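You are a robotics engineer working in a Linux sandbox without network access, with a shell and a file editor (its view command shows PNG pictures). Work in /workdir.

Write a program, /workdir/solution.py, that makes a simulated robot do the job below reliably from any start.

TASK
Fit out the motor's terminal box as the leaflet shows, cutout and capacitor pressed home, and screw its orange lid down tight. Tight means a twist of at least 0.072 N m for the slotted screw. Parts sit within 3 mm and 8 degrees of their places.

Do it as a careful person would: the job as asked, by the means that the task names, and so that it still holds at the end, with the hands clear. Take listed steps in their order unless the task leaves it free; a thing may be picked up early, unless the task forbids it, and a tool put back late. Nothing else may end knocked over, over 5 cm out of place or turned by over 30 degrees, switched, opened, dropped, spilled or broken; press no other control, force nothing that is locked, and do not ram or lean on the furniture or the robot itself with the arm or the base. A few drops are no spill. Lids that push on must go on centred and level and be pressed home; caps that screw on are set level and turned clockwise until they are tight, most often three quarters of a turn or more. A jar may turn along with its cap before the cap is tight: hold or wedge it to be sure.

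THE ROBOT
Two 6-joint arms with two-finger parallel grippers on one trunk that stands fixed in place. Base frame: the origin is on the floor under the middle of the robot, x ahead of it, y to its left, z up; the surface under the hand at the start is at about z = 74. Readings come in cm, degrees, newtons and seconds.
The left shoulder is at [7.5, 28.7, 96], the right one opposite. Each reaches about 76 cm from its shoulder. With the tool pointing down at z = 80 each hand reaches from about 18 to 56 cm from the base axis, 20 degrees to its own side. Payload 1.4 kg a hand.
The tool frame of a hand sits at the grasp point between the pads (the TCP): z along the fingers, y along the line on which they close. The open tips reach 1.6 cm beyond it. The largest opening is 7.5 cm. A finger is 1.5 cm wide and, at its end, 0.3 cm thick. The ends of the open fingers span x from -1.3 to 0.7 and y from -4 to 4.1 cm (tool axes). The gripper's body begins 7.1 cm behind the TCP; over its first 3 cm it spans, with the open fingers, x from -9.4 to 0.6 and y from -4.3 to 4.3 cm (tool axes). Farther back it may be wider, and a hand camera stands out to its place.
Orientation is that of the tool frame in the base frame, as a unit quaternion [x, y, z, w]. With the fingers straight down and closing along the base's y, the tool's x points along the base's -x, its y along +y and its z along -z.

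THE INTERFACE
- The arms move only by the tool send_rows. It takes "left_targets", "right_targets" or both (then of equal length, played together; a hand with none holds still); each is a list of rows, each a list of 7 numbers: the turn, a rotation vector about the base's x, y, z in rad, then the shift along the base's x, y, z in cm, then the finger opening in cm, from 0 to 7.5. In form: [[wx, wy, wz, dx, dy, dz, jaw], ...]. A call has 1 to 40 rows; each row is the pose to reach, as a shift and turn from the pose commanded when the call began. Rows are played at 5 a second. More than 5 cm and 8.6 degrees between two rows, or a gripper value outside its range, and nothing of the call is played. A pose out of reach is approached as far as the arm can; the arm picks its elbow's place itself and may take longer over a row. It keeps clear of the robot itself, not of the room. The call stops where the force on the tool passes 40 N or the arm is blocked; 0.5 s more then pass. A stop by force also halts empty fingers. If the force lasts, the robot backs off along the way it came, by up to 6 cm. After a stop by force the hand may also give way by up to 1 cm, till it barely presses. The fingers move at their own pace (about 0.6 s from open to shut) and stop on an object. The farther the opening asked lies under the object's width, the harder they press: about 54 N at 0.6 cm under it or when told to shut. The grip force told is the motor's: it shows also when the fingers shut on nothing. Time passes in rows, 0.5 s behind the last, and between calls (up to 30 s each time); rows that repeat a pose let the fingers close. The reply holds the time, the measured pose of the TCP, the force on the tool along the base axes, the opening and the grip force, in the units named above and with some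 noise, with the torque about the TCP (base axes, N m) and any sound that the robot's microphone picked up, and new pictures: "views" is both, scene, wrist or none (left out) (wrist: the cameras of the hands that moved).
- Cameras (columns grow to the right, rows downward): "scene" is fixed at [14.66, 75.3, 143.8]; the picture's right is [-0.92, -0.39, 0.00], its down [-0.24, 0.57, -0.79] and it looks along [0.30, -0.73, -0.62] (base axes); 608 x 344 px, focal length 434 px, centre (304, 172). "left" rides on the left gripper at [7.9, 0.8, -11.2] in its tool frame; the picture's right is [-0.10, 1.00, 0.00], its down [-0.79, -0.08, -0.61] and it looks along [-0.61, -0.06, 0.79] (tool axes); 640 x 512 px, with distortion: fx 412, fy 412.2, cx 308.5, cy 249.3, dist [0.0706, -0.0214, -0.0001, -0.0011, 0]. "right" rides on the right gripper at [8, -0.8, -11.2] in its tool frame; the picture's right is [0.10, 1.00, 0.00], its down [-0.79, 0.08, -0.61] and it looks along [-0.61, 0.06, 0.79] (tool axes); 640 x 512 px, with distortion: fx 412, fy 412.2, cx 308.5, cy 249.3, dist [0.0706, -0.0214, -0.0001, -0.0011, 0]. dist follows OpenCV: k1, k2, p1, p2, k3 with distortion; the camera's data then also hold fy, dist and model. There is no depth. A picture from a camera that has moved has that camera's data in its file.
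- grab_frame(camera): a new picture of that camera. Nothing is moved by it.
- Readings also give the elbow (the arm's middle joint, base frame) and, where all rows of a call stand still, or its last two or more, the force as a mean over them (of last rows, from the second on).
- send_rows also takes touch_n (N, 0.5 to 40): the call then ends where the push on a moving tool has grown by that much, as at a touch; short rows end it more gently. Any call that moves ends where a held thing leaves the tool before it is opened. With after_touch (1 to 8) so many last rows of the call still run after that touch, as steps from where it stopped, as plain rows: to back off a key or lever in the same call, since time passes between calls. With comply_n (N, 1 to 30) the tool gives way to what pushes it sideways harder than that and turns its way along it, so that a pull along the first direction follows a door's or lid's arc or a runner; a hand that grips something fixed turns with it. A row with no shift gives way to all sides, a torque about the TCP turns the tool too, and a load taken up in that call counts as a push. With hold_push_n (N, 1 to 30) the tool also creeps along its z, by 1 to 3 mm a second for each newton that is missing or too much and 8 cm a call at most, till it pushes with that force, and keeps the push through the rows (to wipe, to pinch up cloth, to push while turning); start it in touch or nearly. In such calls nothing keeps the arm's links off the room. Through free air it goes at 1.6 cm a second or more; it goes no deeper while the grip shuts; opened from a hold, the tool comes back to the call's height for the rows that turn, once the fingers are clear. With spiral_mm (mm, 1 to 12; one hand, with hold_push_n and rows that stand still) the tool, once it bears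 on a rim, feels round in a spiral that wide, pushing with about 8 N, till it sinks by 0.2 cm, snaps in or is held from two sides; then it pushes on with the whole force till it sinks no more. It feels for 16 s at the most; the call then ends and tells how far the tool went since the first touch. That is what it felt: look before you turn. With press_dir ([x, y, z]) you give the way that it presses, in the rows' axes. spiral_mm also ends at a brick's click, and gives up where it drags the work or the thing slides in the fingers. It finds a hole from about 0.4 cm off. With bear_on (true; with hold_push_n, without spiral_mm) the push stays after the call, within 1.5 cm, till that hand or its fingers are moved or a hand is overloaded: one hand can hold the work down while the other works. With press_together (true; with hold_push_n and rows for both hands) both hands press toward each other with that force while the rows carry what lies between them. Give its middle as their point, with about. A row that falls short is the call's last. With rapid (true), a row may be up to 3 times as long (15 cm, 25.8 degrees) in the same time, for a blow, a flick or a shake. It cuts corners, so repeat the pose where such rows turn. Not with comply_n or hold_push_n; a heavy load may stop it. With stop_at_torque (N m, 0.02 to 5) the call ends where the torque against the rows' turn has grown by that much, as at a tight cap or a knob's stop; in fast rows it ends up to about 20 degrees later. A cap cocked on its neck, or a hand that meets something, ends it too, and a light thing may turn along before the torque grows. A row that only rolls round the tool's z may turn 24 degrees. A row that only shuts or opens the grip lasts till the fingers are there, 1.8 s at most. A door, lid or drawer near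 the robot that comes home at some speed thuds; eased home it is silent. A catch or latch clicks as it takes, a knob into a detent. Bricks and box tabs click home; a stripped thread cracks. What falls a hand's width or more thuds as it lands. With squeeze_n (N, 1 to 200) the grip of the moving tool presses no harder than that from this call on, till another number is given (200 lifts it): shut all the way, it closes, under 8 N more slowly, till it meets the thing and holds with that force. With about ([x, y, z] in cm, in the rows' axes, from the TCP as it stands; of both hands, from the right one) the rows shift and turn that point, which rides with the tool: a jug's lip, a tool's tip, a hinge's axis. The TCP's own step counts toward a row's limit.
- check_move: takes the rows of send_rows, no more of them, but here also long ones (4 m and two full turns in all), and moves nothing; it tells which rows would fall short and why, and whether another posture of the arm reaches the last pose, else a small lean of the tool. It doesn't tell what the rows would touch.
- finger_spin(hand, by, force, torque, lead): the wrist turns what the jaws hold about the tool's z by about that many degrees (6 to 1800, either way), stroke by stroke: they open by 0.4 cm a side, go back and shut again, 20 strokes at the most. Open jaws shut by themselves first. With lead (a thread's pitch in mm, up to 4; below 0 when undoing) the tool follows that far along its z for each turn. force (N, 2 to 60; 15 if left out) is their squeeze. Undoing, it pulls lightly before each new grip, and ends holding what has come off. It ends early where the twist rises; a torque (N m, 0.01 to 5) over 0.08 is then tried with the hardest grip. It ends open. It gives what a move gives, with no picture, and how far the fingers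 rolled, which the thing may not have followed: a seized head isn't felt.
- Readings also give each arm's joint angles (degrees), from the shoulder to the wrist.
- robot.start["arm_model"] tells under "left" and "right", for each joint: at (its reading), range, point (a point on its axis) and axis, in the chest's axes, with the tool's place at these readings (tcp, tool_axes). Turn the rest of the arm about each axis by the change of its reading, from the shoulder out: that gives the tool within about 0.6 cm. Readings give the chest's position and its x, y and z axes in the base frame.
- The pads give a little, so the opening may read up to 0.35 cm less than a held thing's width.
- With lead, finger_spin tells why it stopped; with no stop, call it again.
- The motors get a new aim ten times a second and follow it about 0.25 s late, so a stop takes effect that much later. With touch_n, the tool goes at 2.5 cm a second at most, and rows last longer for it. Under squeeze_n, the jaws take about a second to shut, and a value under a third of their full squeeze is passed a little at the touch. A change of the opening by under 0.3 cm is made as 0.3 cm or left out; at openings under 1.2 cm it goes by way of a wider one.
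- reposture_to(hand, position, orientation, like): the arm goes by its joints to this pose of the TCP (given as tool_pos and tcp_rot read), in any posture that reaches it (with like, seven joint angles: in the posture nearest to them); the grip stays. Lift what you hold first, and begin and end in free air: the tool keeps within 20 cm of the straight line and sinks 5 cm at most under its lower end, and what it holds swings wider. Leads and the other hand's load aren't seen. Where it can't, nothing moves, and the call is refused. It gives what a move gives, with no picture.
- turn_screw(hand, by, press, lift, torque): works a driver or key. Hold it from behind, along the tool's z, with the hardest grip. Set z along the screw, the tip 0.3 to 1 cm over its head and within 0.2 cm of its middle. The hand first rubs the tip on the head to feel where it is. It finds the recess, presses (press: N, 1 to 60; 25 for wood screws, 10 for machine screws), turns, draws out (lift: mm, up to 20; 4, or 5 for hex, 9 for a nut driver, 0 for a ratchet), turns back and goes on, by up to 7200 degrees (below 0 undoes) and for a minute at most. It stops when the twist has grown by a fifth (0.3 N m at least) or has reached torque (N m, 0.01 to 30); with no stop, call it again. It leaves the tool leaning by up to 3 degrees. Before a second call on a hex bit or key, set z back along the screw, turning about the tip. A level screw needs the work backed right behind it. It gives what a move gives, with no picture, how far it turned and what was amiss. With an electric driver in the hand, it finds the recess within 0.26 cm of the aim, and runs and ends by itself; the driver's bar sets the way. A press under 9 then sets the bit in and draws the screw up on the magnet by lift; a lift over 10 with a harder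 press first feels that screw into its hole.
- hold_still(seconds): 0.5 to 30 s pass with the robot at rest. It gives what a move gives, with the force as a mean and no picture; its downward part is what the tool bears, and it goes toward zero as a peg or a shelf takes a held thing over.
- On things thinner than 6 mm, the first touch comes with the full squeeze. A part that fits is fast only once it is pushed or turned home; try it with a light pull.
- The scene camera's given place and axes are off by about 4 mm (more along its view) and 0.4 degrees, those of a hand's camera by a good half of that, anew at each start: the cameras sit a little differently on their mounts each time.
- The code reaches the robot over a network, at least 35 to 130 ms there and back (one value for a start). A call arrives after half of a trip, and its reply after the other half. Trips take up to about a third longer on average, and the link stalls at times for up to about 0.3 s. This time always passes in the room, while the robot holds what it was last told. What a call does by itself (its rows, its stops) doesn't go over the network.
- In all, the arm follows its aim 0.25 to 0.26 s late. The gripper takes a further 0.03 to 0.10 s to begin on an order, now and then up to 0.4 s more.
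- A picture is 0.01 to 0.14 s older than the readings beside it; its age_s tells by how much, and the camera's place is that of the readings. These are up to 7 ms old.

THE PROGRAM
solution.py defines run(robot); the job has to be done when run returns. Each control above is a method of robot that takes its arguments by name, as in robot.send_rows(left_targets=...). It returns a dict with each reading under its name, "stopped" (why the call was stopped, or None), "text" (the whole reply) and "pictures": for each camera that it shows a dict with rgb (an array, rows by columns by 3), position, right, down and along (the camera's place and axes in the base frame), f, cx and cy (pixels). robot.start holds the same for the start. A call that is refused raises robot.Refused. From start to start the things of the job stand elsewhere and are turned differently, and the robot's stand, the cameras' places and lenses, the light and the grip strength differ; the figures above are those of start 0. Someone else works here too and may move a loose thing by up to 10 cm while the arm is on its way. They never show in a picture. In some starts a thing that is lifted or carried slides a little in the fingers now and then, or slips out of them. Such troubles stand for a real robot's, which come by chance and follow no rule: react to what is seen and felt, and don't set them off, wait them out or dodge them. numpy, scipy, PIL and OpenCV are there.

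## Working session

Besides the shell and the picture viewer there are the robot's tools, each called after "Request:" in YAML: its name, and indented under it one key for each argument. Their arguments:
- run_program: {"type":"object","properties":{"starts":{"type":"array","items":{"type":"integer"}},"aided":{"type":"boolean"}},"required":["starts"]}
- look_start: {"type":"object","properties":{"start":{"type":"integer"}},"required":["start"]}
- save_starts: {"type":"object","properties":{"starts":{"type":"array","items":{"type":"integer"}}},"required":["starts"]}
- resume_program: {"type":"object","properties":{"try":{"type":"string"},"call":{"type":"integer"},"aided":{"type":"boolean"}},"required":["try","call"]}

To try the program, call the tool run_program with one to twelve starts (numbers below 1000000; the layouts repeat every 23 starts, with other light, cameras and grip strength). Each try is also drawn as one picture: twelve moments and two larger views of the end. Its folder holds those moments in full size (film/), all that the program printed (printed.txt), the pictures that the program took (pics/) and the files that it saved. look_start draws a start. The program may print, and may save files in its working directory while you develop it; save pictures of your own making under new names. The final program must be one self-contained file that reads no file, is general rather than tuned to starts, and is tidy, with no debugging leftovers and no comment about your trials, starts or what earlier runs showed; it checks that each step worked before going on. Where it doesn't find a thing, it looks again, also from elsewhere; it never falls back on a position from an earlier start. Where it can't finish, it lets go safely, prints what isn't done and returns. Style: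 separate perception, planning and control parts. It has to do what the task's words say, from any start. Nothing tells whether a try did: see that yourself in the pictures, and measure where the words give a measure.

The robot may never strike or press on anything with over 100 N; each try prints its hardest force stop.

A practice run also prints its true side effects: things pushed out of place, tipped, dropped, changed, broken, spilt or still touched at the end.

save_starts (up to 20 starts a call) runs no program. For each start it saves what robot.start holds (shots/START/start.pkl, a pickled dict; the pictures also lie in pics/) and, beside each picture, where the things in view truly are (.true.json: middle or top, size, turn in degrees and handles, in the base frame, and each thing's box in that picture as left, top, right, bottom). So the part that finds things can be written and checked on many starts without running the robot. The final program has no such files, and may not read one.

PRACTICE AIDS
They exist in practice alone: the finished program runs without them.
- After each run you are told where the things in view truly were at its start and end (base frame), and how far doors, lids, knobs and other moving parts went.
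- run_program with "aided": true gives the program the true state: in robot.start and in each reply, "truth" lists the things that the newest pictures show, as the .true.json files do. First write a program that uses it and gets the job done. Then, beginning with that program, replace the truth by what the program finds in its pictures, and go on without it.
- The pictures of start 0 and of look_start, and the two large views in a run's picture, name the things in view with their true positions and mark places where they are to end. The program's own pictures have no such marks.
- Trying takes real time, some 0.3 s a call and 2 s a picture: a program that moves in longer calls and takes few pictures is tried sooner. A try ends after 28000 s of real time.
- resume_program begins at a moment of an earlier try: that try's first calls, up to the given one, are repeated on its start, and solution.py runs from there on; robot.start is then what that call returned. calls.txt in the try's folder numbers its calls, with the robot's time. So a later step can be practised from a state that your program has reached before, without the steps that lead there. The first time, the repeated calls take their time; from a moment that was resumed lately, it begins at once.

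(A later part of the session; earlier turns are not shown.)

```bash
cd /workdir; cat src/10_geometry.py src/20_shapes.py src/25_parts.py
```

```text
import collections
import contextlib
import copy
import functools
import itertools

import cv2
import numpy as np
from scipy import ndimage
from scipy.optimize import least_squares, linear_sum_assignment
from scipy.spatial import ConvexHull
from scipy.spatial.transform import Rotation

# ======================================================================================
# Geometry. Lengths are in cm; poses are 4 x 4 matrices.
# ======================================================================================

HANDS = ("left", "right")
DOWN = np.diag([-1.0, 1.0, -1.0])
X, Y, Z = np.eye(3)
TABLE_Z = 74.0


def axis_turn(axis, angle):
    """Rotation matrices about a coordinate axis, for an angle or an array of them (rad)."""
    angle = np.asarray(angle, float)
    out = np.zeros(angle.shape + (3, 3))
    i, j = (axis + 1) % 3, (axis + 2) % 3
    out[..., axis, axis] = 1
    out[..., i, i] = out[..., j, j] = np.cos(angle)
    out[..., j, i] = np.sin(angle)
    out[..., i, j] = -np.sin(angle)
    return out


def rx(degrees):
    return axis_turn(0, np.radians(degrees))


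def ry(degrees):
    return axis_turn(1, np.radians(degrees))


def rz(degrees):
    return axis_turn(2, np.radians(degrees))


def exp_rot(vector):
    return cv2.Rodrigues(np.asarray(vector, float))[0]


def log_rot(matrix):
    return Rotation.from_matrix(matrix).as_rotvec()


def frame(rot=np.eye(3), pos=(0, 0, 0)):
    rot, pos = np.asarray(rot, float), np.asarray(pos, float)
    out = np.zeros(np.broadcast_shapes(rot.shape[:-2], pos.shape[:-1]) + (4, 4))
    out[..., :3, :3] = rot
    out[..., :3, 3] = pos
    out[..., 3, 3] = 1
    return out


def shift(x=0.0, y=0.0, z=0.0):
    return frame(pos=(x, y, z))


def inverse(pose):
    rot = np.swapaxes(pose[..., :3, :3], -1, -2)
    return frame(rot, -(rot @ pose[..., :3, 3:])[..., 0])


def apply(pose, points):
    return np.asarray(points, float) @ np.swapaxes(pose[..., :3, :3], -1, -2) + pose[..., None, :3, 3]


def twist(pose):
    """A pose as six numbers: its rotation vector, then its position."""
    return np.r_[log_rot(pose[:3, :3]), pose[:3, 3]]


def from_twist(values):
    return frame(exp_rot(values[:3]), values[3:6])


def angle_between(pose_a, pose_b):
    cosine = (np.sum(pose_a[..., :3, :3] * pose_b[..., :3, :3], axis=(-1, -2)) - 1) / 2
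    return np.degrees(np.arccos(np.clip(cosine, -1, 1)))


def heading(vector):
    return np.degrees(np.arctan2(vector[1], vector[0]))


def wrap(degrees, period=360.0):
    return (degrees + period / 2) % period - period / 2


def unit(vector):
    return vector / (np.linalg.norm(vector, axis=-1, keepdims=True) + 1e-12)


def first(items):
    return items[0]


def nearest_rotation(matrix):
    u, _, vt = np.linalg.svd(matrix)
    return u @ vt


# ======================================================================================
# Kinematics of an arm. Joints: base turn, shoulder, elbow, wrist pitch, wrist yaw, roll.
# ======================================================================================

ARM_BASE = {"left": np.array([6.0, 30.0, 96.0]), "right": np.array([6.0, -30.0, 96.0])}
SHOULDER_OUT, UPPER_ARM, WRIST_LINK = 2.0, 26.4, 7.41
FOREARM = np.array([-6.0, 0.0, 24.5])
WRIST_TO_TCP = np.array([4.4, 0.0, 16.62])
JOINT_LOW = np.radians([-145.0, -80.0, 20.0, -88.0, -88.0, -118.0])
JOINT_HIGH = np.radians([145.0, 118.0, 175.0, 88.0, 88.0, 118.0])
JOINT_STIFFNESS = np.array([80.0, 80.0, 80.0, 10.0, 10.0, 10.0])
LINK_WEIGHTS, UNSEEN_GIVE = (14.0, 10.0, 8.5, 8.0), 0.065


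class Arm:
    """An arm's model: the readings' own, or one corrected by a shift of the base and offsets of the joints."""

    def __init__(self, name, base_shift=np.zeros(3), offsets=np.zeros(6)):
        self.name, self.base, self.offsets = name, ARM_BASE[name] + base_shift, offsets

    def chain(self, q):
        """The tool's pose, the joints' axes and a point on each, for one or many postures."""
        q = np.asarray(q, float)
        base = axis_turn(2, q[..., 0])
        shoulder = self.base + base[..., :, 0] * SHOULDER_OUT
        elbow = shoulder + (base @ axis_turn(1, q[..., 1]))[..., :, 2] * UPPER_ARM
        pitch_joint = elbow + base @ axis_turn(1, q[..., 1] + q[..., 2]) @ FOREARM
        pitched = base @ axis_turn(1, q[..., 1] + q[..., 2] + q[..., 3] - np.pi)
        wrist = pitch_joint - pitched[..., :, 2] * WRIST_LINK
        yawed = pitched @ axis_turn(0, q[..., 4])
        rot = yawed @ axis_turn(2, q[..., 5]) @ DOWN
        side = base[..., :, 1]
        axes = np.stack([base[..., :, 2], side, side, side, pitched[..., :, 0], yawed[..., :, 2]], -2)
        points = np.stack([self.base + 0 * wrist, shoulder, elbow, pitch_joint, wrist, wrist], -2)
        return frame(rot, wrist + rot @ WRIST_TO_TCP), axes, points

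    def forward(self, q):
        return self.chain(q)[0]

    def jacobian(self, q):
        """Rows: the tool's turn (rad), then the TCP's shift (cm), for each joint."""
        tool, axes, points = self.chain(q)
        return np.vstack([axes.T, np.cross(axes, tool[:3, 3] - points).T])

    def give(self, q, point, newtons):
        """How far the joints give when a point of the tool pushes down with this force."""
        _, axes, points = self.chain(q)
        return -newtons * np.cross(axes, point - points)[..., 2] / 100 / JOINT_STIFFNESS

    def error(self, q):
        """The true joint angles less those read: the offsets, and the links' sag under their own weight."""
        tool, _, points = self.chain(q)
        centres = [*(points[1:4] + points[2:5]) / 2, apply(tool, [(-3.5, 0, -11)])[0]]
        sags = [self.give(q, c, w) * (np.arange(6) < n) for c, w, n in zip(centres, LINK_WEIGHTS, (2, 3, 4, 6))]
        return self.offsets + UNSEEN_GIVE * sum(sags)

    def solve(self, tool):
        """Elbow-up joint angles for one or many tool poses; the elbow is straight where out of reach."""
        rot = tool[..., :3, :3]
        wrist = tool[..., :3, 3] - rot @ WRIST_TO_TCP - self.base
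        turn = np.arctan2(wrist[..., 1], wrist[..., 0])
        local = axis_turn(2, -turn) @ rot @ DOWN
        pitch = np.arctan2(local[..., 0, 2], local[..., 2, 2])
        out = np.hypot(wrist[..., 0], wrist[..., 1]) - SHOULDER_OUT + WRIST_LINK * np.sin(pitch)
        up = wrist[..., 2] + WRIST_LINK * np.cos(pitch)
        fore = np.linalg.norm(FOREARM)
        bend = np.arccos(np.clip((out**2 + up**2 - UPPER_ARM**2 - fore**2) / (2 * UPPER_ARM * fore), -1, 1))
        shoulder = np.arctan2(out, up) - np.arctan2(fore * np.sin(bend), UPPER_ARM + fore * np.cos(bend))
        elbow = bend + np.arctan2(-FOREARM[0], FOREARM[2])
        yaw = -np.arcsin(np.clip(local[..., 1, 2], -1, 1))
        roll = np.arctan2(local[..., 1, 0], local[..., 1, 1])
        return np.stack([turn, shoulder, elbow, pitch + np.pi - shoulder - elbow, yaw, roll], -1)

    def limits(self):
        return JOINT_LOW + np.maximum(self.offsets, 0), JOINT_HIGH + np.minimum(self.offsets, 0)

    def room(self, q):
        """Degrees left to the nearest joint limit; negative where the posture is impossible."""
        low, high = self.limits()
        return np.degrees(np.minimum(q - low, high - q).min(-1))


# ======================================================================================
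# Shapes of the things, as unions of convex solids with some sharp inner edges.
# ======================================================================================


def cuboid(x0, x1, y0, y1, z0, z1):
    return np.array([(x, y, z) for x in (x0, x1) for y in (y0, y1) for z in (z0, z1)], float)


def rod(axis, centre, *sections, sides=24):
    """A body of revolution about a coordinate axis; each section is (place along it, radius)."""
    angle = np.arange(sides) * 2 * np.pi / sides
    rings = [np.c_[np.full(sides, at), r * np.cos(angle), r * np.sin(angle)] for at, r in sections]
    return np.roll(np.vstack(rings), axis, axis=1) + centre


def line(a, b, spacing=0.35):
    """Samples of a straight edge; each row is a point and the edge's direction."""
    a, b = np.array(a, float), np.array(b, float)
    count = max(2, int(np.linalg.norm(b - a) / spacing))
    along = (np.arange(count)[:, None] + 0.5) / count
    return np.c_[a + along * (b - a), np.tile(unit(b - a), (count, 1))]


def outline(corners, spacing=0.35):
    return np.vstack([line(a, b, spacing) for a, b in zip(corners, np.roll(corners, -1, 0))])


def rectangle(x, y, z, half_x, half_y, spacing=0.35):
    signs = np.array([(-1, -1, 0), (1, -1, 0), (1, 1, 0), (-1, 1, 0)])
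    return outline(signs * (half_x, half_y, 0) + (x, y, z), spacing)


def cuboid_edges(half_x, half_y, z0, z1, spacing=0.2):
    posts = [line((i * half_x, j * half_y, z0), (i * half_x, j * half_y, z1), spacing) for i, j in CORNERS]
    return np.vstack(posts + [rectangle(0, 0, z, half_x, half_y, spacing) for z in (z0, z1)])


def circle(x, y, z, radius, count=10):
    angle = np.arange(count) * 2 * np.pi / count
    cos, sin = np.cos(angle), np.sin(angle)
    return np.c_[x + radius * cos, y + radius * sin, np.full(count, z), -sin, cos, 0 * cos]


class Shape:
    def __init__(self, solids, edges=(), spacing=0.15):
        self.solids = [np.asarray(s, float) for s in solids]
        self.faces = [np.unique(ConvexHull(s).equations.round(6), axis=0) for s in self.solids]
        self.edges = np.vstack(edges) if len(edges) else np.zeros((0, 6))
        self.points = np.vstack(self.solids)
        self.spacing = spacing

    def hides(self, points, eye, skin=0.03):
        """Which points (own frame) lie inside or behind this shape, seen from the eye."""
        ray = eye - points
        length = np.linalg.norm(ray, axis=1)
        ray = ray / length[:, None]
        hidden = np.zeros(len(points), bool)
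        for faces in self.faces:
            slope = ray @ faces[:, :3].T
            reach = -(points @ faces[:, :3].T + faces[:, 3] + skin) / np.where(slope == 0, 1e-12, slope)
            enter = np.where(slope < 0, reach, 0).max(1)
            hidden |= np.maximum(enter, 0) < np.minimum(np.where(slope >= 0, reach, np.inf).min(1), length)
        return hidden


CORNERS = ((-1, -1), (-1, 1), (1, -1), (1, 1))

# The box's frame: origin in the middle of the rim, y along the motor's shaft towards the fan, z up.
BOX_X, BOX_Y, BOX_WALL, BOX_HEIGHT, BOX_FLOOR = 5.2, 6.4, 0.3, 2.5, -2.2
RIM_Z = TABLE_Z + 14.6
HOLES = np.array([(4.3 * i, 5.5 * j, 0.0) for i, j in CORNERS])
NOTCH_HALF, NOTCH_DEPTH = 0.75, 1.6
SOCKET = np.array([-3.0, -2.7, -1.5])
PEGS = np.array([-3.0, 2.2, BOX_FLOOR])
CLIPS = np.array([0.8, 0.0, -1.9])


def label_edges(spacing):
    return outline(np.array([(-BOX_X, y, z) for y, z in ((-3.5, -2), (3.5, -2), (3.5, -1), (-3.5, -1))]), spacing)


def box_shape():
    a, b, wall, low = BOX_X, BOX_Y, BOX_WALL, -BOX_HEIGHT
    solids = [
        cuboid(-a, a, -b, b, low, BOX_FLOOR),
        cuboid(-a, wall - a, -b, b, low, 0),
        cuboid(a - wall, a, -b, b, low, 0),
        cuboid(-a, a, b - wall, b, low, 0),
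        cuboid(-a, -NOTCH_HALF, -b, wall - b, low, 0),
        cuboid(NOTCH_HALF, a, -b, wall - b, low, 0),
        cuboid(-a, a, -b, wall - b, low, -NOTCH_DEPTH),
    ]
    edges = [line((-a, b, 0), (a, b, 0)), line((-3.8, b - wall, 0), (3.8, b - wall, 0))]
    edges += [rectangle(*SOCKET, 0.9, 1.1, 0.15)]
    edges += [label_edges(0.4)]
    for s in (-1, 1):
        edges += [line((s * a, -b, 0), (s * a, b, 0)), line((s * (a - wall), -5, 0), (s * (a - wall), 5, 0))]
        edges += [line((s * 1.2, -b, 0), (s * a, -b, 0)), line((s * 1.2, wall - b, 0), (s * 3.8, wall - b, 0))]
        edges += [circle(SOCKET[0], SOCKET[1] + s * 0.5, SOCKET[2], 0.18, 10)]
        for side in (1.0, 1.8):
            edges += [line((CLIPS[0] - 1, s * side, CLIPS[2]), (CLIPS[0] + 1, s * side, CLIPS[2]))]
    for x, y, _ in HOLES:
        edges += [circle(x, y, -0.03, 0.6, 14), circle(x, y, -0.03, 0.25)]
    return Shape(solids, edges, 0.4)


MOTOR_FOOT = cuboid(-6.5, 6.5, -5.5, 5.5, -14.6, -13.8)


def motor_shape():
    barrel = rod(1, (0, 0, -8.3), (-9.6, 3.6), (-7, 5.7), (7, 5.7), (10, 5.0), sides=16)
    shaft = rod(1, (0, 0, -8.3), (-11.8, 0.8), (-9, 0.8), sides=8)
    return Shape([barrel, shaft, cuboid(-BOX_X, BOX_X, -BOX_Y, BOX_Y, -4, 0), MOTOR_FOOT])


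BOX, MOTOR = box_shape(), motor_shape()
WALLS = Shape([cuboid(-BOX_X, BOX_X, -BOX_Y, BOX_Y, -BOX_HEIGHT, 0)], [label_edges(0.1)], 0.1)
PLATFORM = Shape([cuboid(-8, 16.3, -42, 42, 79.0, 86.8)])

# A finger in the tool's frame: z, then the x of its two edges and its thickness at that z.
FINGER = np.array([(1.5, -0.52, 0.57, 0.25), (0.1, -1.85, 0.6, 0.49), (-1.3, -3.06, 0.6, 0.75), (-5.0, -5.7, 0.6, 2.3)])
FINGER_ROOT = np.array([FINGER[-1], (-7.1, -9.2, 0.7, 2.7)])
TIP_Z, FULL_OPENING = FINGER[0, 0], 7.5
CAMERA_MOUNT = {
    "left": frame(exp_rot(np.radians([-28.45, -31.37, 91.75])), (7.96, 0.81, -11.21)),
    "right": frame(exp_rot(np.radians([-30.59, -27.74, 81.07])), (7.96, -0.81, -11.21)),
}


def finger_shape(opening, sections=FINGER):
    def corners(side, z, back, front, thickness):
        return [(x, side * (opening / 2 + y), z) for x in (back, front) for y in (max(0, -0.03 * z), thickness)]

    pairs = list(zip(sections[:-1], sections[1:]))
    return Shape([corners(side, *a) + corners(side, *b) for side in (-1, 1) for a, b in pairs], spacing=0.12)


def brick(half_x, half_y, half_z, radius):
    """A cuboid with rounded edges, and the lines along the middles of these."""
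    fan = unit(np.array([step for step in np.ndindex(2, 2, 2) if any(step)], float))
    corner = np.array([half_x, half_y, half_z]) - radius + radius * fan
    x, y, z = corner[-1] + 0.13 * radius
    return np.vstack([corner * signs for signs in cuboid(-1, 1, -1, 1, -1, 1)]), cuboid_edges(x, y, -z, z, 0.13)


def block_shape():
    body, edges = brick(0.81, 1.907, 0.75, 0.03)
    holes = [circle(0, y, 0.75, 0.24, 8) for y in (-0.8, 0.8)]
    return Shape([body], [edges] + holes + [circle(0, y, 0.815, 0.275, 8) for y in (-1.5, 0, 1.5)], 0.12)


def cutout_shape():
    pins = [rod(2, (0, y, 0), (-1.25, 0.11), (-1.21, 0.145), (-0.65, 0.145), sides=12) for y in (-0.5, 0.5)]
    body, edges = brick(0.775, 0.993, 0.65, 0.07)
    return Shape([body] + pins, [edges], 0.1)


def grommet_shape():
    flanges = [cuboid(-1.05, 1.05, s * 0.2, s * 0.7, -0.94, 0.94) for s in (-1, 1)]
    core = [cuboid(-0.71, 0.71, -0.2, 0.2, -0.64, 0.94), rod(1, (0, 0, 0.15), (-0.8, 0.5), (0.8, 0.5))]
    half = np.array([(1.05, -0.7), (1.05, -0.2), (0.71, -0.2), (0.71, 0.2), (1.05, 0.2), (1.05, 0.7)])
    return Shape(flanges + core, [outline(np.c_[np.vstack([half, -half]), np.full(12, 0.94)], 0.1)], 0.1)


def capacitor_shape():
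    body = rod(1, (0, 0, 0), (-2.91, 1.28), (-2.65, 1.53), (2.66, 1.53), (2.91, 1.31), sides=48)
    return Shape([body], [circle(0, 0, -2.92, 1.245, 48)[:, [0, 2, 1, 3, 5, 4]]], 0.12)


LID_PLATE, LID_TOP, LID_LIP, HOOD_X, HOOD_Y = 0.4, 3.06, 0.4, 2.86, 4.575


def lid_shape():
    hood = np.maximum(brick(HOOD_X, HOOD_Y, LID_TOP, 0.45)[0], (-9, -9, 0))
    edges = [circle(x, y, LID_PLATE, 0.283, 16) for x, y, _ in HOLES]
    edges += [line((-2.4, y, LID_PLATE), (2.4, y, LID_PLATE)) for y in (-HOOD_Y, HOOD_Y)]
    return Shape([cuboid(-5.215, 5.215, -6.415, 6.415, 0, LID_PLATE), hood], edges, 0.3)


HEAD_RADIUS, HEAD_HEIGHT, SHANK_RADIUS, SHANK_LENGTH = 0.46, 0.33, 0.25, 1.46


def screw_shape():
    head = rod(2, (0, 0, 0), (0, HEAD_RADIUS), (HEAD_HEIGHT - 0.05, HEAD_RADIUS), (HEAD_HEIGHT, HEAD_RADIUS - 0.05))
    shank = rod(2, (0, 0, 0), (-SHANK_LENGTH, 0.19), (0.07 - SHANK_LENGTH, SHANK_RADIUS), (0, SHANK_RADIUS))
    return Shape([head, shank], [], 0.07)


HEAD = Shape(screw_shape().solids[:1], [], 0.06)


# ======================================================================================
# The parts: how they rest, how they are held and where they belong in the box's frame.
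# ======================================================================================

FLAT_RESTS = [np.eye(3), ry(90), rx(90), rx(180)]


class Part:
    """A hold is (closing axis, width, points of the part that may lie between the pads); a mark is
    (point, normal, colour); areas bound the part's size in a picture, in square cm."""

    def __init__(self, name, shape, areas, marks, rests, holds, pads, seat, turns=(0, 180), feet=0.0):
        self.name, self.shape, self.areas, self.marks, self.holds, self.pads = name, shape, areas, marks, holds, pads
        self.rests = [frame(r, (0, 0, TABLE_Z + feet - (shape.points @ r[2]).min())) for r in rests]
        self.seats = [frame(rz(turn), seat) for turn in turns]
        self.low, self.high = shape.points.min(0), shape.points.max(0)
        self.radius = np.linalg.norm(self.high - self.low) / 2

    def resting(self, rest, place, yaw):
        return frame(rz(yaw), (place[0], place[1], 0)) @ self.rests[rest]

    def yaw_range(self, rest):
        """After how many degrees about the vertical the resting part looks the same."""
        return 180 if len(self.seats) > 1 and abs(self.rests[rest][2, 2]) > 0.9 else 360


def face_marks(half, top, others, places):
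    """Marks on the six faces of a brick; those along its y have several."""
    marks = [(side * half[1] * Y, side * Y, others) for side in (-1, 1)]
    for normal, colour in ((Z, top), (-Z, others), (X, others), (-X, others)):
        marks += [(normal * half + y * Y, normal, colour) for y in places]
    return marks


def capacitor_marks():
    marks = [(1.5 * ry(turn) @ Z + y * Y, ry(turn) @ Z, "white") for turn in (-60, 0, 60) for y in (-2, 2)]
    for side, colour in ((-1, "black"), (1, "white")):
        marks += [((x, 2.9 * side, z), side * Y, colour) for x in (-0.15, 0.15) for z in (-0.6, -0.3, 0)]
    return marks


SMALL_PADS = [(-0.15, 0.75), (0.0, 1.05), (0.1, 1.3)]
BLOCK = Part("terminal block", block_shape(), (3, 14), face_marks((0.8, 1.9, 0.75), "brass", "white", (-1.5, 0, 1.5)),
             FLAT_RESTS, [(Y, 3.8, [(0, 0, 0)]), (X, 1.6, [(0, 0, 0)]), (Z, 1.5, [(0, 0, 0)])],
             SMALL_PADS, PEGS + (0, 0, 0.75))
CUTOUT = Part("thermal cutout", cutout_shape(), (1.6, 8), face_marks((0.8, 1.0, 0.65), "white", "black", (-0.4, 0, 0.4)),
              FLAT_RESTS, [(Y, 2.0, [0.1 * Z, -0.2 * Z]), (X, 1.6, [0.1 * Z, -0.2 * Z])],
              SMALL_PADS, SOCKET + (0, 0, 0.65))
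CAPACITOR = Part("capacitor", capacitor_shape(), (7, 30), capacitor_marks(),
                 [np.eye(3)], [(ry(roll) @ X, 2.9, [0 * Y, -0.4 * Y, 0.4 * Y]) for roll in (0, -12, 12, -24, 24, -36, 36)],
                 [(-0.25, 0.85), (-0.2, 1.05)], CLIPS + (0, 0.24, 1.48), turns=(0,), feet=-0.08)
GROMMET = Part("grommet", grommet_shape(), (1.6, 8), face_marks((0.71, 0.7, 0.94), "black", "black", (-0.3, 0, 0.3)),
               FLAT_RESTS, [(Y, 1.4, [(0, 0, 0.1)]), (X, 2.1, [(0, 0, 0.1)])],
               SMALL_PADS, (0, BOX_WALL / 2 - BOX_Y, -0.96))
LID = Part("lid", lid_shape(), (35, 260), [],
           [np.eye(3)], [(X, 2 * HOOD_X, [(0, y, 1.9) for y in (0, -1.5, 1.5)])],
           [(-0.3, 0.5), (0.0, 1.0)], (0, 0, 0), feet=LID_LIP)
SCREW = Part("screw", screw_shape(), (0.25, 2.2), [],
             [ry(81)], [(Y, 2 * HEAD_RADIUS, [(0, 0, HEAD_HEIGHT / 2)])],
             [(-0.1, 1.25), (0.15, 1.25)], (0, 0, 0), turns=range(0, 360, 10))
FITTINGS = (BLOCK, CUTOUT, CAPACITOR, GROMMET)
PARTS = FITTINGS + (LID, SCREW)
CLOSED_BOX = Shape(LID.shape.solids + WALLS.solids, [LID.shape.edges, rectangle(0, 0, 0.0, 5.215, 6.415, 0.3)], 0.3)


class Seating:
    """How a part goes in. By heights above its seat: where a miss is stopped, below which it is surely in, from
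    where it is lowered, and down to where the fingers have room. Then the push that it gets while held (N),
    whether it has to snap home, and how exactly it has to be set along the box's y, where nothing guides it."""

    def __init__(self, ledges, inside, above, release=0.0, push=3.0, snaps=False, slack=np.inf):
        self.ledges, self.inside, self.above, self.release = ledges, inside, above, release
        self.push, self.snaps, self.slack = push, snaps, slack


SEATINGS = {
    BLOCK: Seating((1.1,), 0.5, 3.2, push=6),
    CUTOUT: Seating((0.6,), 0.33, 3.1, push=18, snaps=True),
    CAPACITOR: Seating((1.6,), 1.2, 3.0, release=0.8, push=0, snaps=True, slack=0.1),
    GROMMET: Seating((1.9, 1.6), 1.25, 3.0, push=9),
    LID: Seating((LID_LIP,), 0.2, 3.0, slack=0.06),
    SCREW: Seating((SHANK_LENGTH, SHANK_LENGTH - LID_PLATE), 0.95, 3.0, release=0.9, push=0),
}
LID_PLAY, SCREW_STANDS, SCREW_SEATED, THREAD_PITCH = 0.12, 0.62, 0.05, 0.08
SCREW_TURN = 360 * (SCREW_STANDS - SCREW_SEATED) / THREAD_PITCH
```

```bash
cd /workdir; cat src/30_vision.py src/35_finding.py
```

```text
# ======================================================================================
# Perception: pictures, and fitting shapes to them.
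# ======================================================================================


class View:
    """A picture with the camera's pose in the base frame and a mask of what the own hand hides."""

    def __init__(self, picture):
        self.rgb = np.ascontiguousarray(picture["rgb"])
        self.size = np.array(self.rgb.shape[1::-1])
        self.focal = np.array([picture["f"], picture.get("fy", picture["f"])], float)
        self.centre = np.array([picture["cx"], picture["cy"]], float)
        self.dist = np.array(picture.get("dist", np.zeros(5)), float)
        axes = np.array([picture["right"], picture["down"], picture["along"]], float).T
        self.pose = frame(nearest_rotation(axes), picture["position"])
        self.blind = np.zeros(self.rgb.shape[:2], bool)

    @property
    @functools.lru_cache(maxsize=3)
    def image(self):
        return cv2.GaussianBlur(self.rgb.astype(np.float32), (0, 0), 0.7)

    def lens(self, local):
        """Pixels of points given in the camera's frame."""
        xy = np.clip(local[..., :2] / np.maximum(local[..., 2:], 0.5), -1.6, 1.6)
        x, y = xy[..., 0], xy[..., 1]
        k1, k2, p1, p2, k3 = self.dist
        r2 = x * x + y * y
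        radial = 1 + r2 * (k1 + r2 * (k2 + r2 * k3))
        bent = [x * radial + 2 * p1 * x * y + p2 * (r2 + 2 * x * x), y * radial + p1 * (r2 + 2 * y * y) + 2 * p2 * x * y]
        return np.stack(bent, -1) * self.focal + self.centre

    def project(self, points, pose=np.eye(4)):
        return self.lens(apply(inverse(self.pose) @ pose, points))

    def rays(self, pixels):
        pixels = np.asarray(pixels, float).reshape(-1, 2)
        local = np.c_[(pixels - self.centre) / self.focal, np.ones(len(pixels))]
        for _ in range(5):
            local[:, :2] += (pixels - self.lens(local)) / self.focal
        return unit(local @ self.pose[:3, :3].T)

    def on_level(self, pixels, z):
        rays = self.rays(pixels)
        return self.pose[:3, 3] + rays * (z - self.pose[2, 3]) / np.minimum(rays[:, 2:], -1e-3)

    def inside(self, pixels, border=3):
        return np.all((pixels > border) & (pixels < self.size - 1 - border), axis=-1)

    def lookup(self, mask, pixels):
        at = np.clip(np.round(pixels).astype(int), 0, self.size - 1)
        return mask[at[..., 1], at[..., 0]]

    def sees(self, pixels, border=3):
        return self.inside(pixels, border) & ~self.lookup(self.blind, pixels)

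    def paint(self, shape, pose, grow=0):
        """The mask that a shape covers."""
        mask = np.zeros(self.rgb.shape[:2], np.uint8)
        for solid in shape.solids:
            fill_hull(mask, self.project(solid, pose))
        return grown(mask, grow)


def fill_hull(mask, pixels):
    hull = cv2.convexHull(pixels.astype(np.float32))
    cv2.fillConvexPoly(mask, np.round(hull * 16).astype(np.int32), 1, shift=4)


def grown(mask, pixels):
    """A mask widened by so many pixels, or narrowed if the number is negative."""
    if pixels == 0:
        return mask > 0
    disc = cv2.getStructuringElement(cv2.MORPH_ELLIPSE, (2 * abs(pixels) + 1,) * 2)
    return (cv2.dilate if pixels > 0 else cv2.erode)(mask.astype(np.uint8), disc) > 0


def sample(image, pixels):
    at = np.asarray(pixels, np.float32)
    return cv2.remap(image, at[..., 0], at[..., 1], cv2.INTER_LINEAR, borderMode=cv2.BORDER_REPLICATE)


def silhouette(view, shape, pose):
    """Samples of the shape's outer contour, directed so that their normals point outwards."""
    hulls, samples = [], []
    for solid in shape.solids:
        flat = view.project(solid, pose)
        order = cv2.convexHull(flat.astype(np.float32), returnPoints=False).ravel()
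        hulls.append(flat[order])
        loop = solid[np.r_[order, order[0]]]
        steps = np.diff(loop, axis=0)
        ends = np.r_[0, np.cumsum(np.linalg.norm(steps, axis=1))]
        at = np.arange(shape.spacing / 2, ends[-1], shape.spacing)
        side = np.searchsorted(ends, at) - 1
        along = unit(steps[side])
        samples.append(np.c_[loop[side] + along * (at - ends[side])[:, None], along])
    samples = np.vstack(samples)
    pixels, normals = pixels_and_normals(view, samples, pose)
    probe = pixels + 1.5 * normals
    free = np.ones(len(samples), bool)
    for hull in hulls:
        steps = np.roll(hull, -1, 0) - hull
        offset = probe[:, None] - hull
        free &= (steps[:, 0] * offset[..., 1] - steps[:, 1] * offset[..., 0]).min(1) < 0
    return samples[free]


def pixels_and_normals(view, samples, pose):
    pixels = view.project(samples[:, :3], pose)
    along = unit(view.project(samples[:, :3] + 0.01 * samples[:, 3:], pose) - pixels)
    return pixels, along[:, ::-1] * (1, -1)


def find_edges(image, pixels, normals, reach):
    """Offset and strength of the best edge on each normal: any in a colour image, a falling one in a map."""
    steps = np.arange(-reach - 1.5, reach + 1.51, 0.5)
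    across = pixels[:, None] + steps[None, :, None] * normals[:, None]
    along = (normals[:, ::-1] * (1, -1))[:, None]
    values = sum(sample(image, across + k * along) for k in (-1, 0, 1)) / 3
    change = values[:, :-2] - values[:, 2:]
    if image.ndim == 3:
        slope = np.linalg.norm(change, axis=2) * np.sqrt(90 / np.clip(values.mean((1, 2)), 35, 90))[:, None]
    else:
        slope = 255 * change
    steps = steps[1:-1]
    peak = (slope[:, 1:-1] >= slope[:, :-2]) & (slope[:, 1:-1] > slope[:, 2:])
    merit = np.where(peak, np.sqrt(np.clip(slope[:, 1:-1], 0, 60)) * np.exp(-((steps[1:-1] / reach) ** 2)), 0)
    best, row = merit.argmax(1) + 1, np.arange(len(pixels))
    before, at, after = slope[row, best - 1], slope[row, best], slope[row, best + 1]
    fine = np.clip(0.5 * (before - after) / np.minimum(before - 2 * at + after, -1e-6), -1, 1)
    return steps[best] + 0.5 * fine, np.where(merit.max(1) > 0, at, 0)


class Fit:
    """A shape's pose, with what the picture told about it (an information matrix in the shape's axes)."""

    def __init__(self, pose, information=np.zeros((6, 6)), share=0.0, count=0):
        self.pose, self.information, self.share, self.count = pose, information, share, count


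def belief(turn, place):
    """An information matrix from uncertainties about three axes (degrees) and along them (cm)."""
    return np.diag(1 / np.r_[np.radians(np.broadcast_to(turn, 3)), np.broadcast_to(place, 3)] ** 2)


def visible_edges(view, shape, pose, inner, screens):
    """The samples of a shape's edges that no other shape hides, and which of them are on its contour."""
    samples = silhouette(view, shape, pose)
    contour = len(samples)
    if inner and len(shape.edges):
        eye = (inverse(pose) @ view.pose)[:3, 3]
        samples = np.vstack([samples, shape.edges[~shape.hides(shape.edges[:, :3], eye)]])
    visible = np.ones(len(samples), bool)
    for screen, where in screens:
        into = inverse(where)
        visible &= ~screen.hides(apply(into @ pose, samples[:, :3]), (into @ view.pose)[:3, 3], -0.1)
    return samples[visible], np.flatnonzero(visible) < contour


def fit_shape(view, shape, pose, prior, reaches, region=None, covered=None, anchor=None, screens=()):
    """Moves a shape till its edges lie on the picture's, or its contour on that of a region map. As light
    spills over a contour, this may lie a fraction of a pixel too far in or out all round."""
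    anchor = pose if anchor is None else anchor
    image = view.image if region is None else region
    result = Fit(pose)
    for reach in reaches:
        samples, contour = visible_edges(view, shape, pose, region is None, screens)
        pixels, normals = pixels_and_normals(view, samples, pose)
        usable = view.sees(pixels)
        if covered is not None:
            usable &= ~view.lookup(covered, pixels)
        if usable.sum() < 8:
            return Fit(pose)
        points, contour, pixels, normals = samples[usable, :3], contour[usable], pixels[usable], normals[usable]
        offset, strength = find_edges(image, pixels, normals, reach)
        found, scale = pixels + offset[:, None] * normals, max(0.5, reach / 4)
        for _ in range(4):
            now = view.project(points, pose)
            miss = np.sum((found - now) * normals, 1)
            nudged = [view.project(points, pose @ from_twist(step)) for step in 1e-3 * np.eye(6)]
            slope = np.stack([np.sum((n - now) * normals, 1) for n in nudged], 1) * 1e3
            weight = (strength > 5) * np.minimum(strength / 15, 1) / (1 + (miss / scale) ** 2) / (2 * scale) ** 2
            spill = weight * contour / np.sqrt(weight @ contour + 1 / 0.25**2)
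            information = slope.T @ (slope * weight[:, None]) - np.outer(spill @ slope, spill @ slope)
            pull = slope.T @ (weight * miss - spill * (spill @ miss)) - prior @ twist(inverse(anchor) @ pose)
            pose = pose @ from_twist(np.linalg.solve(information + prior, pull))
        good = (strength > 5) & (np.abs(miss) < 2 * scale)
        result = Fit(pose, information, good.mean(), int(good.sum()))
    return result


def redness(view):
    """A soft map of the box's red and the lid's orange."""
    red, green, blue = np.moveaxis(view.image, 2, 0)
    return np.clip(((red - (green + blue) / 2) / (red + 15) - 0.33) / 0.12, 0, 1)


def moved_in_picture(view, pose, pixels):
    """A pose moved across the line of sight by so many pixels."""
    here = view.project(pose[None, :3, 3])
    before, after = view.rays(np.vstack([here, here + pixels]))
    return frame(pose[:3, :3], pose[:3, 3] + (after - before) * np.linalg.norm(pose[:3, 3] - view.pose[:3, 3]))


@functools.lru_cache(maxsize=2)
def edge_maps(view):
    """For eight directions of the normal, how clear an edge there is near each pixel of a half-sized picture."""
    small = cv2.resize(view.image, None, fx=0.5, fy=0.5, interpolation=cv2.INTER_AREA)
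    across, down = (cv2.Sobel(small, -1, *order) / 4 for order in ((1, 0), (0, 1)))
    slopes = np.array([np.linalg.norm(across * np.cos(a) + down * np.sin(a), axis=2) for a in np.arange(8) * np.pi / 8])
    clear = np.sqrt(np.clip(slopes - np.roll(slopes, 4, 0) - 3, 0, 60)).astype(np.float32)
    clear[:, grown(view.blind, 2)[::2, ::2]] = 1.5
    return np.array([cv2.GaussianBlur(layer, (0, 0), 1.0) for layer in clear])


def best_shift(view, shape, pose, reach, screens=()):
    """The pose moved by up to reach cm across the line of sight to where the shape's edges match best."""
    pad = int(reach * view.focal[0] / np.linalg.norm(pose[:3, 3] - view.pose[:3, 3]) / 2) + 1
    maps = np.pad(edge_maps(view), ((0, 0), (pad, pad), (pad, pad)), constant_values=1.5)
    pixels, normals = pixels_and_normals(view, visible_edges(view, shape, pose, True, screens)[0], pose)
    layers = np.round(np.arctan2(normals[:, 1], normals[:, 0]) * 8 / np.pi).astype(int) % 8
    score, inside = np.zeros((2 * pad + 1,) * 2), view.inside(pixels)
    for (column, row), layer in zip((pixels[inside] / 2 + 0.25).astype(int), layers[inside]):
        score += maps[layer, row : row + 2 * pad + 1, column : column + 2 * pad + 1]
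    return moved_in_picture(view, pose, 2 * (np.array(cv2.minMaxLoc(score)[3]) - pad))


# ======================================================================================
# Perception: calibrating the arms, and finding the box and the parts.
# ======================================================================================

BODY_ROW = 368
ARM_SPREAD = np.r_[np.radians([0.6, 0.6, 0.6, 3.0, 3.0, 3.0]), 0.3, 0.3, 0.2]


def find_mount(views):
    """Where the camera truly sits on its hand, from the outline of the open fingers in several pictures."""
    view = copy.copy(views[0])
    view.pose, view.blind = CAMERA_MOUNT[view.hand], np.zeros_like(view.blind)
    view.blind[330:] = True
    brightest = np.sort([v.image.mean(2) for v in views], axis=0)[-2:].mean(0)
    darkness = (-np.log(brightest + 12) / 4).astype(np.float32)
    fit = fit_shape(view, finger_shape(FULL_OPENING), np.eye(4), belief(0.15, 0.3), (16, 12, 8, 5, 3, 2, 2), darkness)
    return inverse(fit.pose) @ view.pose if fit.share > 0.6 else view.pose


def locate_box(view, guess):
    rough = fit_shape(view, BOX, guess, belief(3, 2), (16, 10, 6, 4), redness(view))
    return fit_shape(view, BOX, rough.pose, belief(3, 2), (4, 3, 2, 2))


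def socket_whiteness(view, box):
    """How much less red the picture is at the white socket than at the place opposite to it."""
    places = SOCKET + [(x, y, 0) for x in (-0.5, 0.5) for y in (-0.6, 0, 0.6)]
    pixels = np.array([view.project(places * (side, side, 1), box) for side in (1, -1)])
    blue = np.where(view.sees(pixels), sample(view.image, pixels)[..., 2], 0).mean(1)
    return (blue[0] - blue[1]) / (blue.sum() + 30)


def search_box(view):
    """The score and the pose of the best match of the box anywhere in a picture, but for a half turn."""
    red, green, blue = np.moveaxis(view.image, 2, 0)
    orange = (green - blue) / np.maximum(red - blue, 1)
    region = redness(view) * np.clip((0.3 - orange) / 0.06, 0, 1) * ~view.blind
    vote = np.where(view.blind, 0, 2 * region - 1).astype(np.float32)
    count, labels, stats, centres = cv2.connectedComponentsWithStats(grown(grown(region > 0.5, 3), -3).astype(np.uint8))
    best = (0.0, None)
    for label in range(1, count):
        place = view.on_level(centres[label], RIM_Z - 1)[0] + Z
        scale = view.focal[0] / np.linalg.norm(place - view.pose[:3, 3])
        if 25 < stats[label, cv2.CC_STAT_AREA] / scale**2 < 400 and place[0] > 10 and np.hypot(*place[:2]) < 85:
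            doubt = 2 * max(np.median(orange[labels == label]) - 0.15, 0)
            for yaw in range(0, 180, 10):
                score, pose = cover_score(view, BOX, frame(rz(yaw), place), vote, int(5 * scale))
                best = max(best, (score - doubt, pose), key=first)
    return best


def sight_box(view):
    """The box's fit in a picture that shows most of it; else None."""
    score, pose = search_box(view)
    if score < 0.4:
        return None
    fits = [locate_box(view, pose @ frame(rz(turn))) for turn in (0, 180)]
    fit = max(fits, key=lambda f: f.share + 0.3 * socket_whiteness(view, f.pose))
    return fit if fit.share > 0.6 and fit.count > 130 else None


def calibrate(sightings, box):
    """Both arms' models and the box's pose from sightings: (hand, joints read, box in the tool's frame, fit)."""
    ahead = Arm("left").solve(frame(DOWN, ARM_BASE["left"] + (30, 0, -10)))

    def corrected(name, values):
        plain = Arm(name)
        cancel = (plain.forward(ahead) - plain.forward(ahead + values[:6]))[:3, 3]
        return Arm(name, cancel + values[6:], values[:6])

    def unpack(values):
        arms = {name: corrected(name, v) for name, v in zip(HANDS, values[:18].reshape(2, 9))}
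        return arms, box @ frame(rz(values[18]), (*values[19:], 0))

    floor = np.diag(np.r_[[0.003] * 3, [0.08] * 3] ** 2)
    weights = [np.linalg.cholesky(np.linalg.inv(4 * np.linalg.inv(s[3].information) + floor)).T for s in sightings]
    spread = np.r_[ARM_SPREAD, ARM_SPREAD, 20, 10, 10]

    sagged = [(hand, read + Arm(hand).error(read), relative) for hand, read, relative, _ in sightings]

    def misses(values):
        arms, pose = unpack(values)
        seen = [arms[hand].forward(q + arms[hand].offsets) @ relative for hand, q, relative in sagged]
        return np.array([w @ twist(inverse(s) @ pose) for w, s in zip(weights, seen)])

    values, trust = np.zeros(len(spread)), np.ones((len(sightings), 1))
    for _ in range(4):
        values = least_squares(lambda v: np.r_[(trust * misses(v)).ravel(), v / spread], values, x_scale=spread).x
        miss = np.linalg.norm(misses(values), axis=1)
        trust = 1 / np.sqrt(1 + (miss[:, None] / 4) ** 4)
    return *unpack(values), miss


def turned_belief(rot, turn, place):
    """A belief given about other axes, for a thing that is turned by rot against these."""
    both = np.kron(np.eye(2), rot)
    return both.T @ belief(turn, place) @ both


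def cover_score(view, shape, pose, region, reach):
    """How well the shape, moved by up to reach pixels, fills a region and no more; and the moved pose."""
    flat = view.project(shape.points, pose)
    ring = int(np.clip(np.sqrt(np.ptp(flat, axis=0).prod()) / 8, 2, 8))
    corner = np.floor(flat.min(0)).astype(int) - ring - 1
    size = np.ceil(flat.max(0)).astype(int) + ring + 2 - corner
    if size.max() > 600:
        return -1.0, pose
    mask = np.zeros(size[::-1], np.uint8)
    for solid in shape.solids:
        fill_hull(mask, view.project(solid, pose) - corner)
    template = 2 * mask.astype(np.float32) - grown(mask, ring)
    offset = np.float32([[1, 0, reach - corner[0]], [0, 1, reach - corner[1]]])
    window = cv2.warpAffine(region, offset, tuple(int(s) for s in size + 2 * reach), flags=cv2.INTER_NEAREST)
    _, score, _, at = cv2.minMaxLoc(cv2.matchTemplate(window, template, cv2.TM_CCORR))
    here = view.project(pose[None, :3, 3])
    before, after = view.on_level(np.vstack([here, here + np.array(at) - reach]), pose[2, 3])
    return score / np.abs(template).sum(), frame(pose[:3, :3], pose[:3, 3] + after - before)
```

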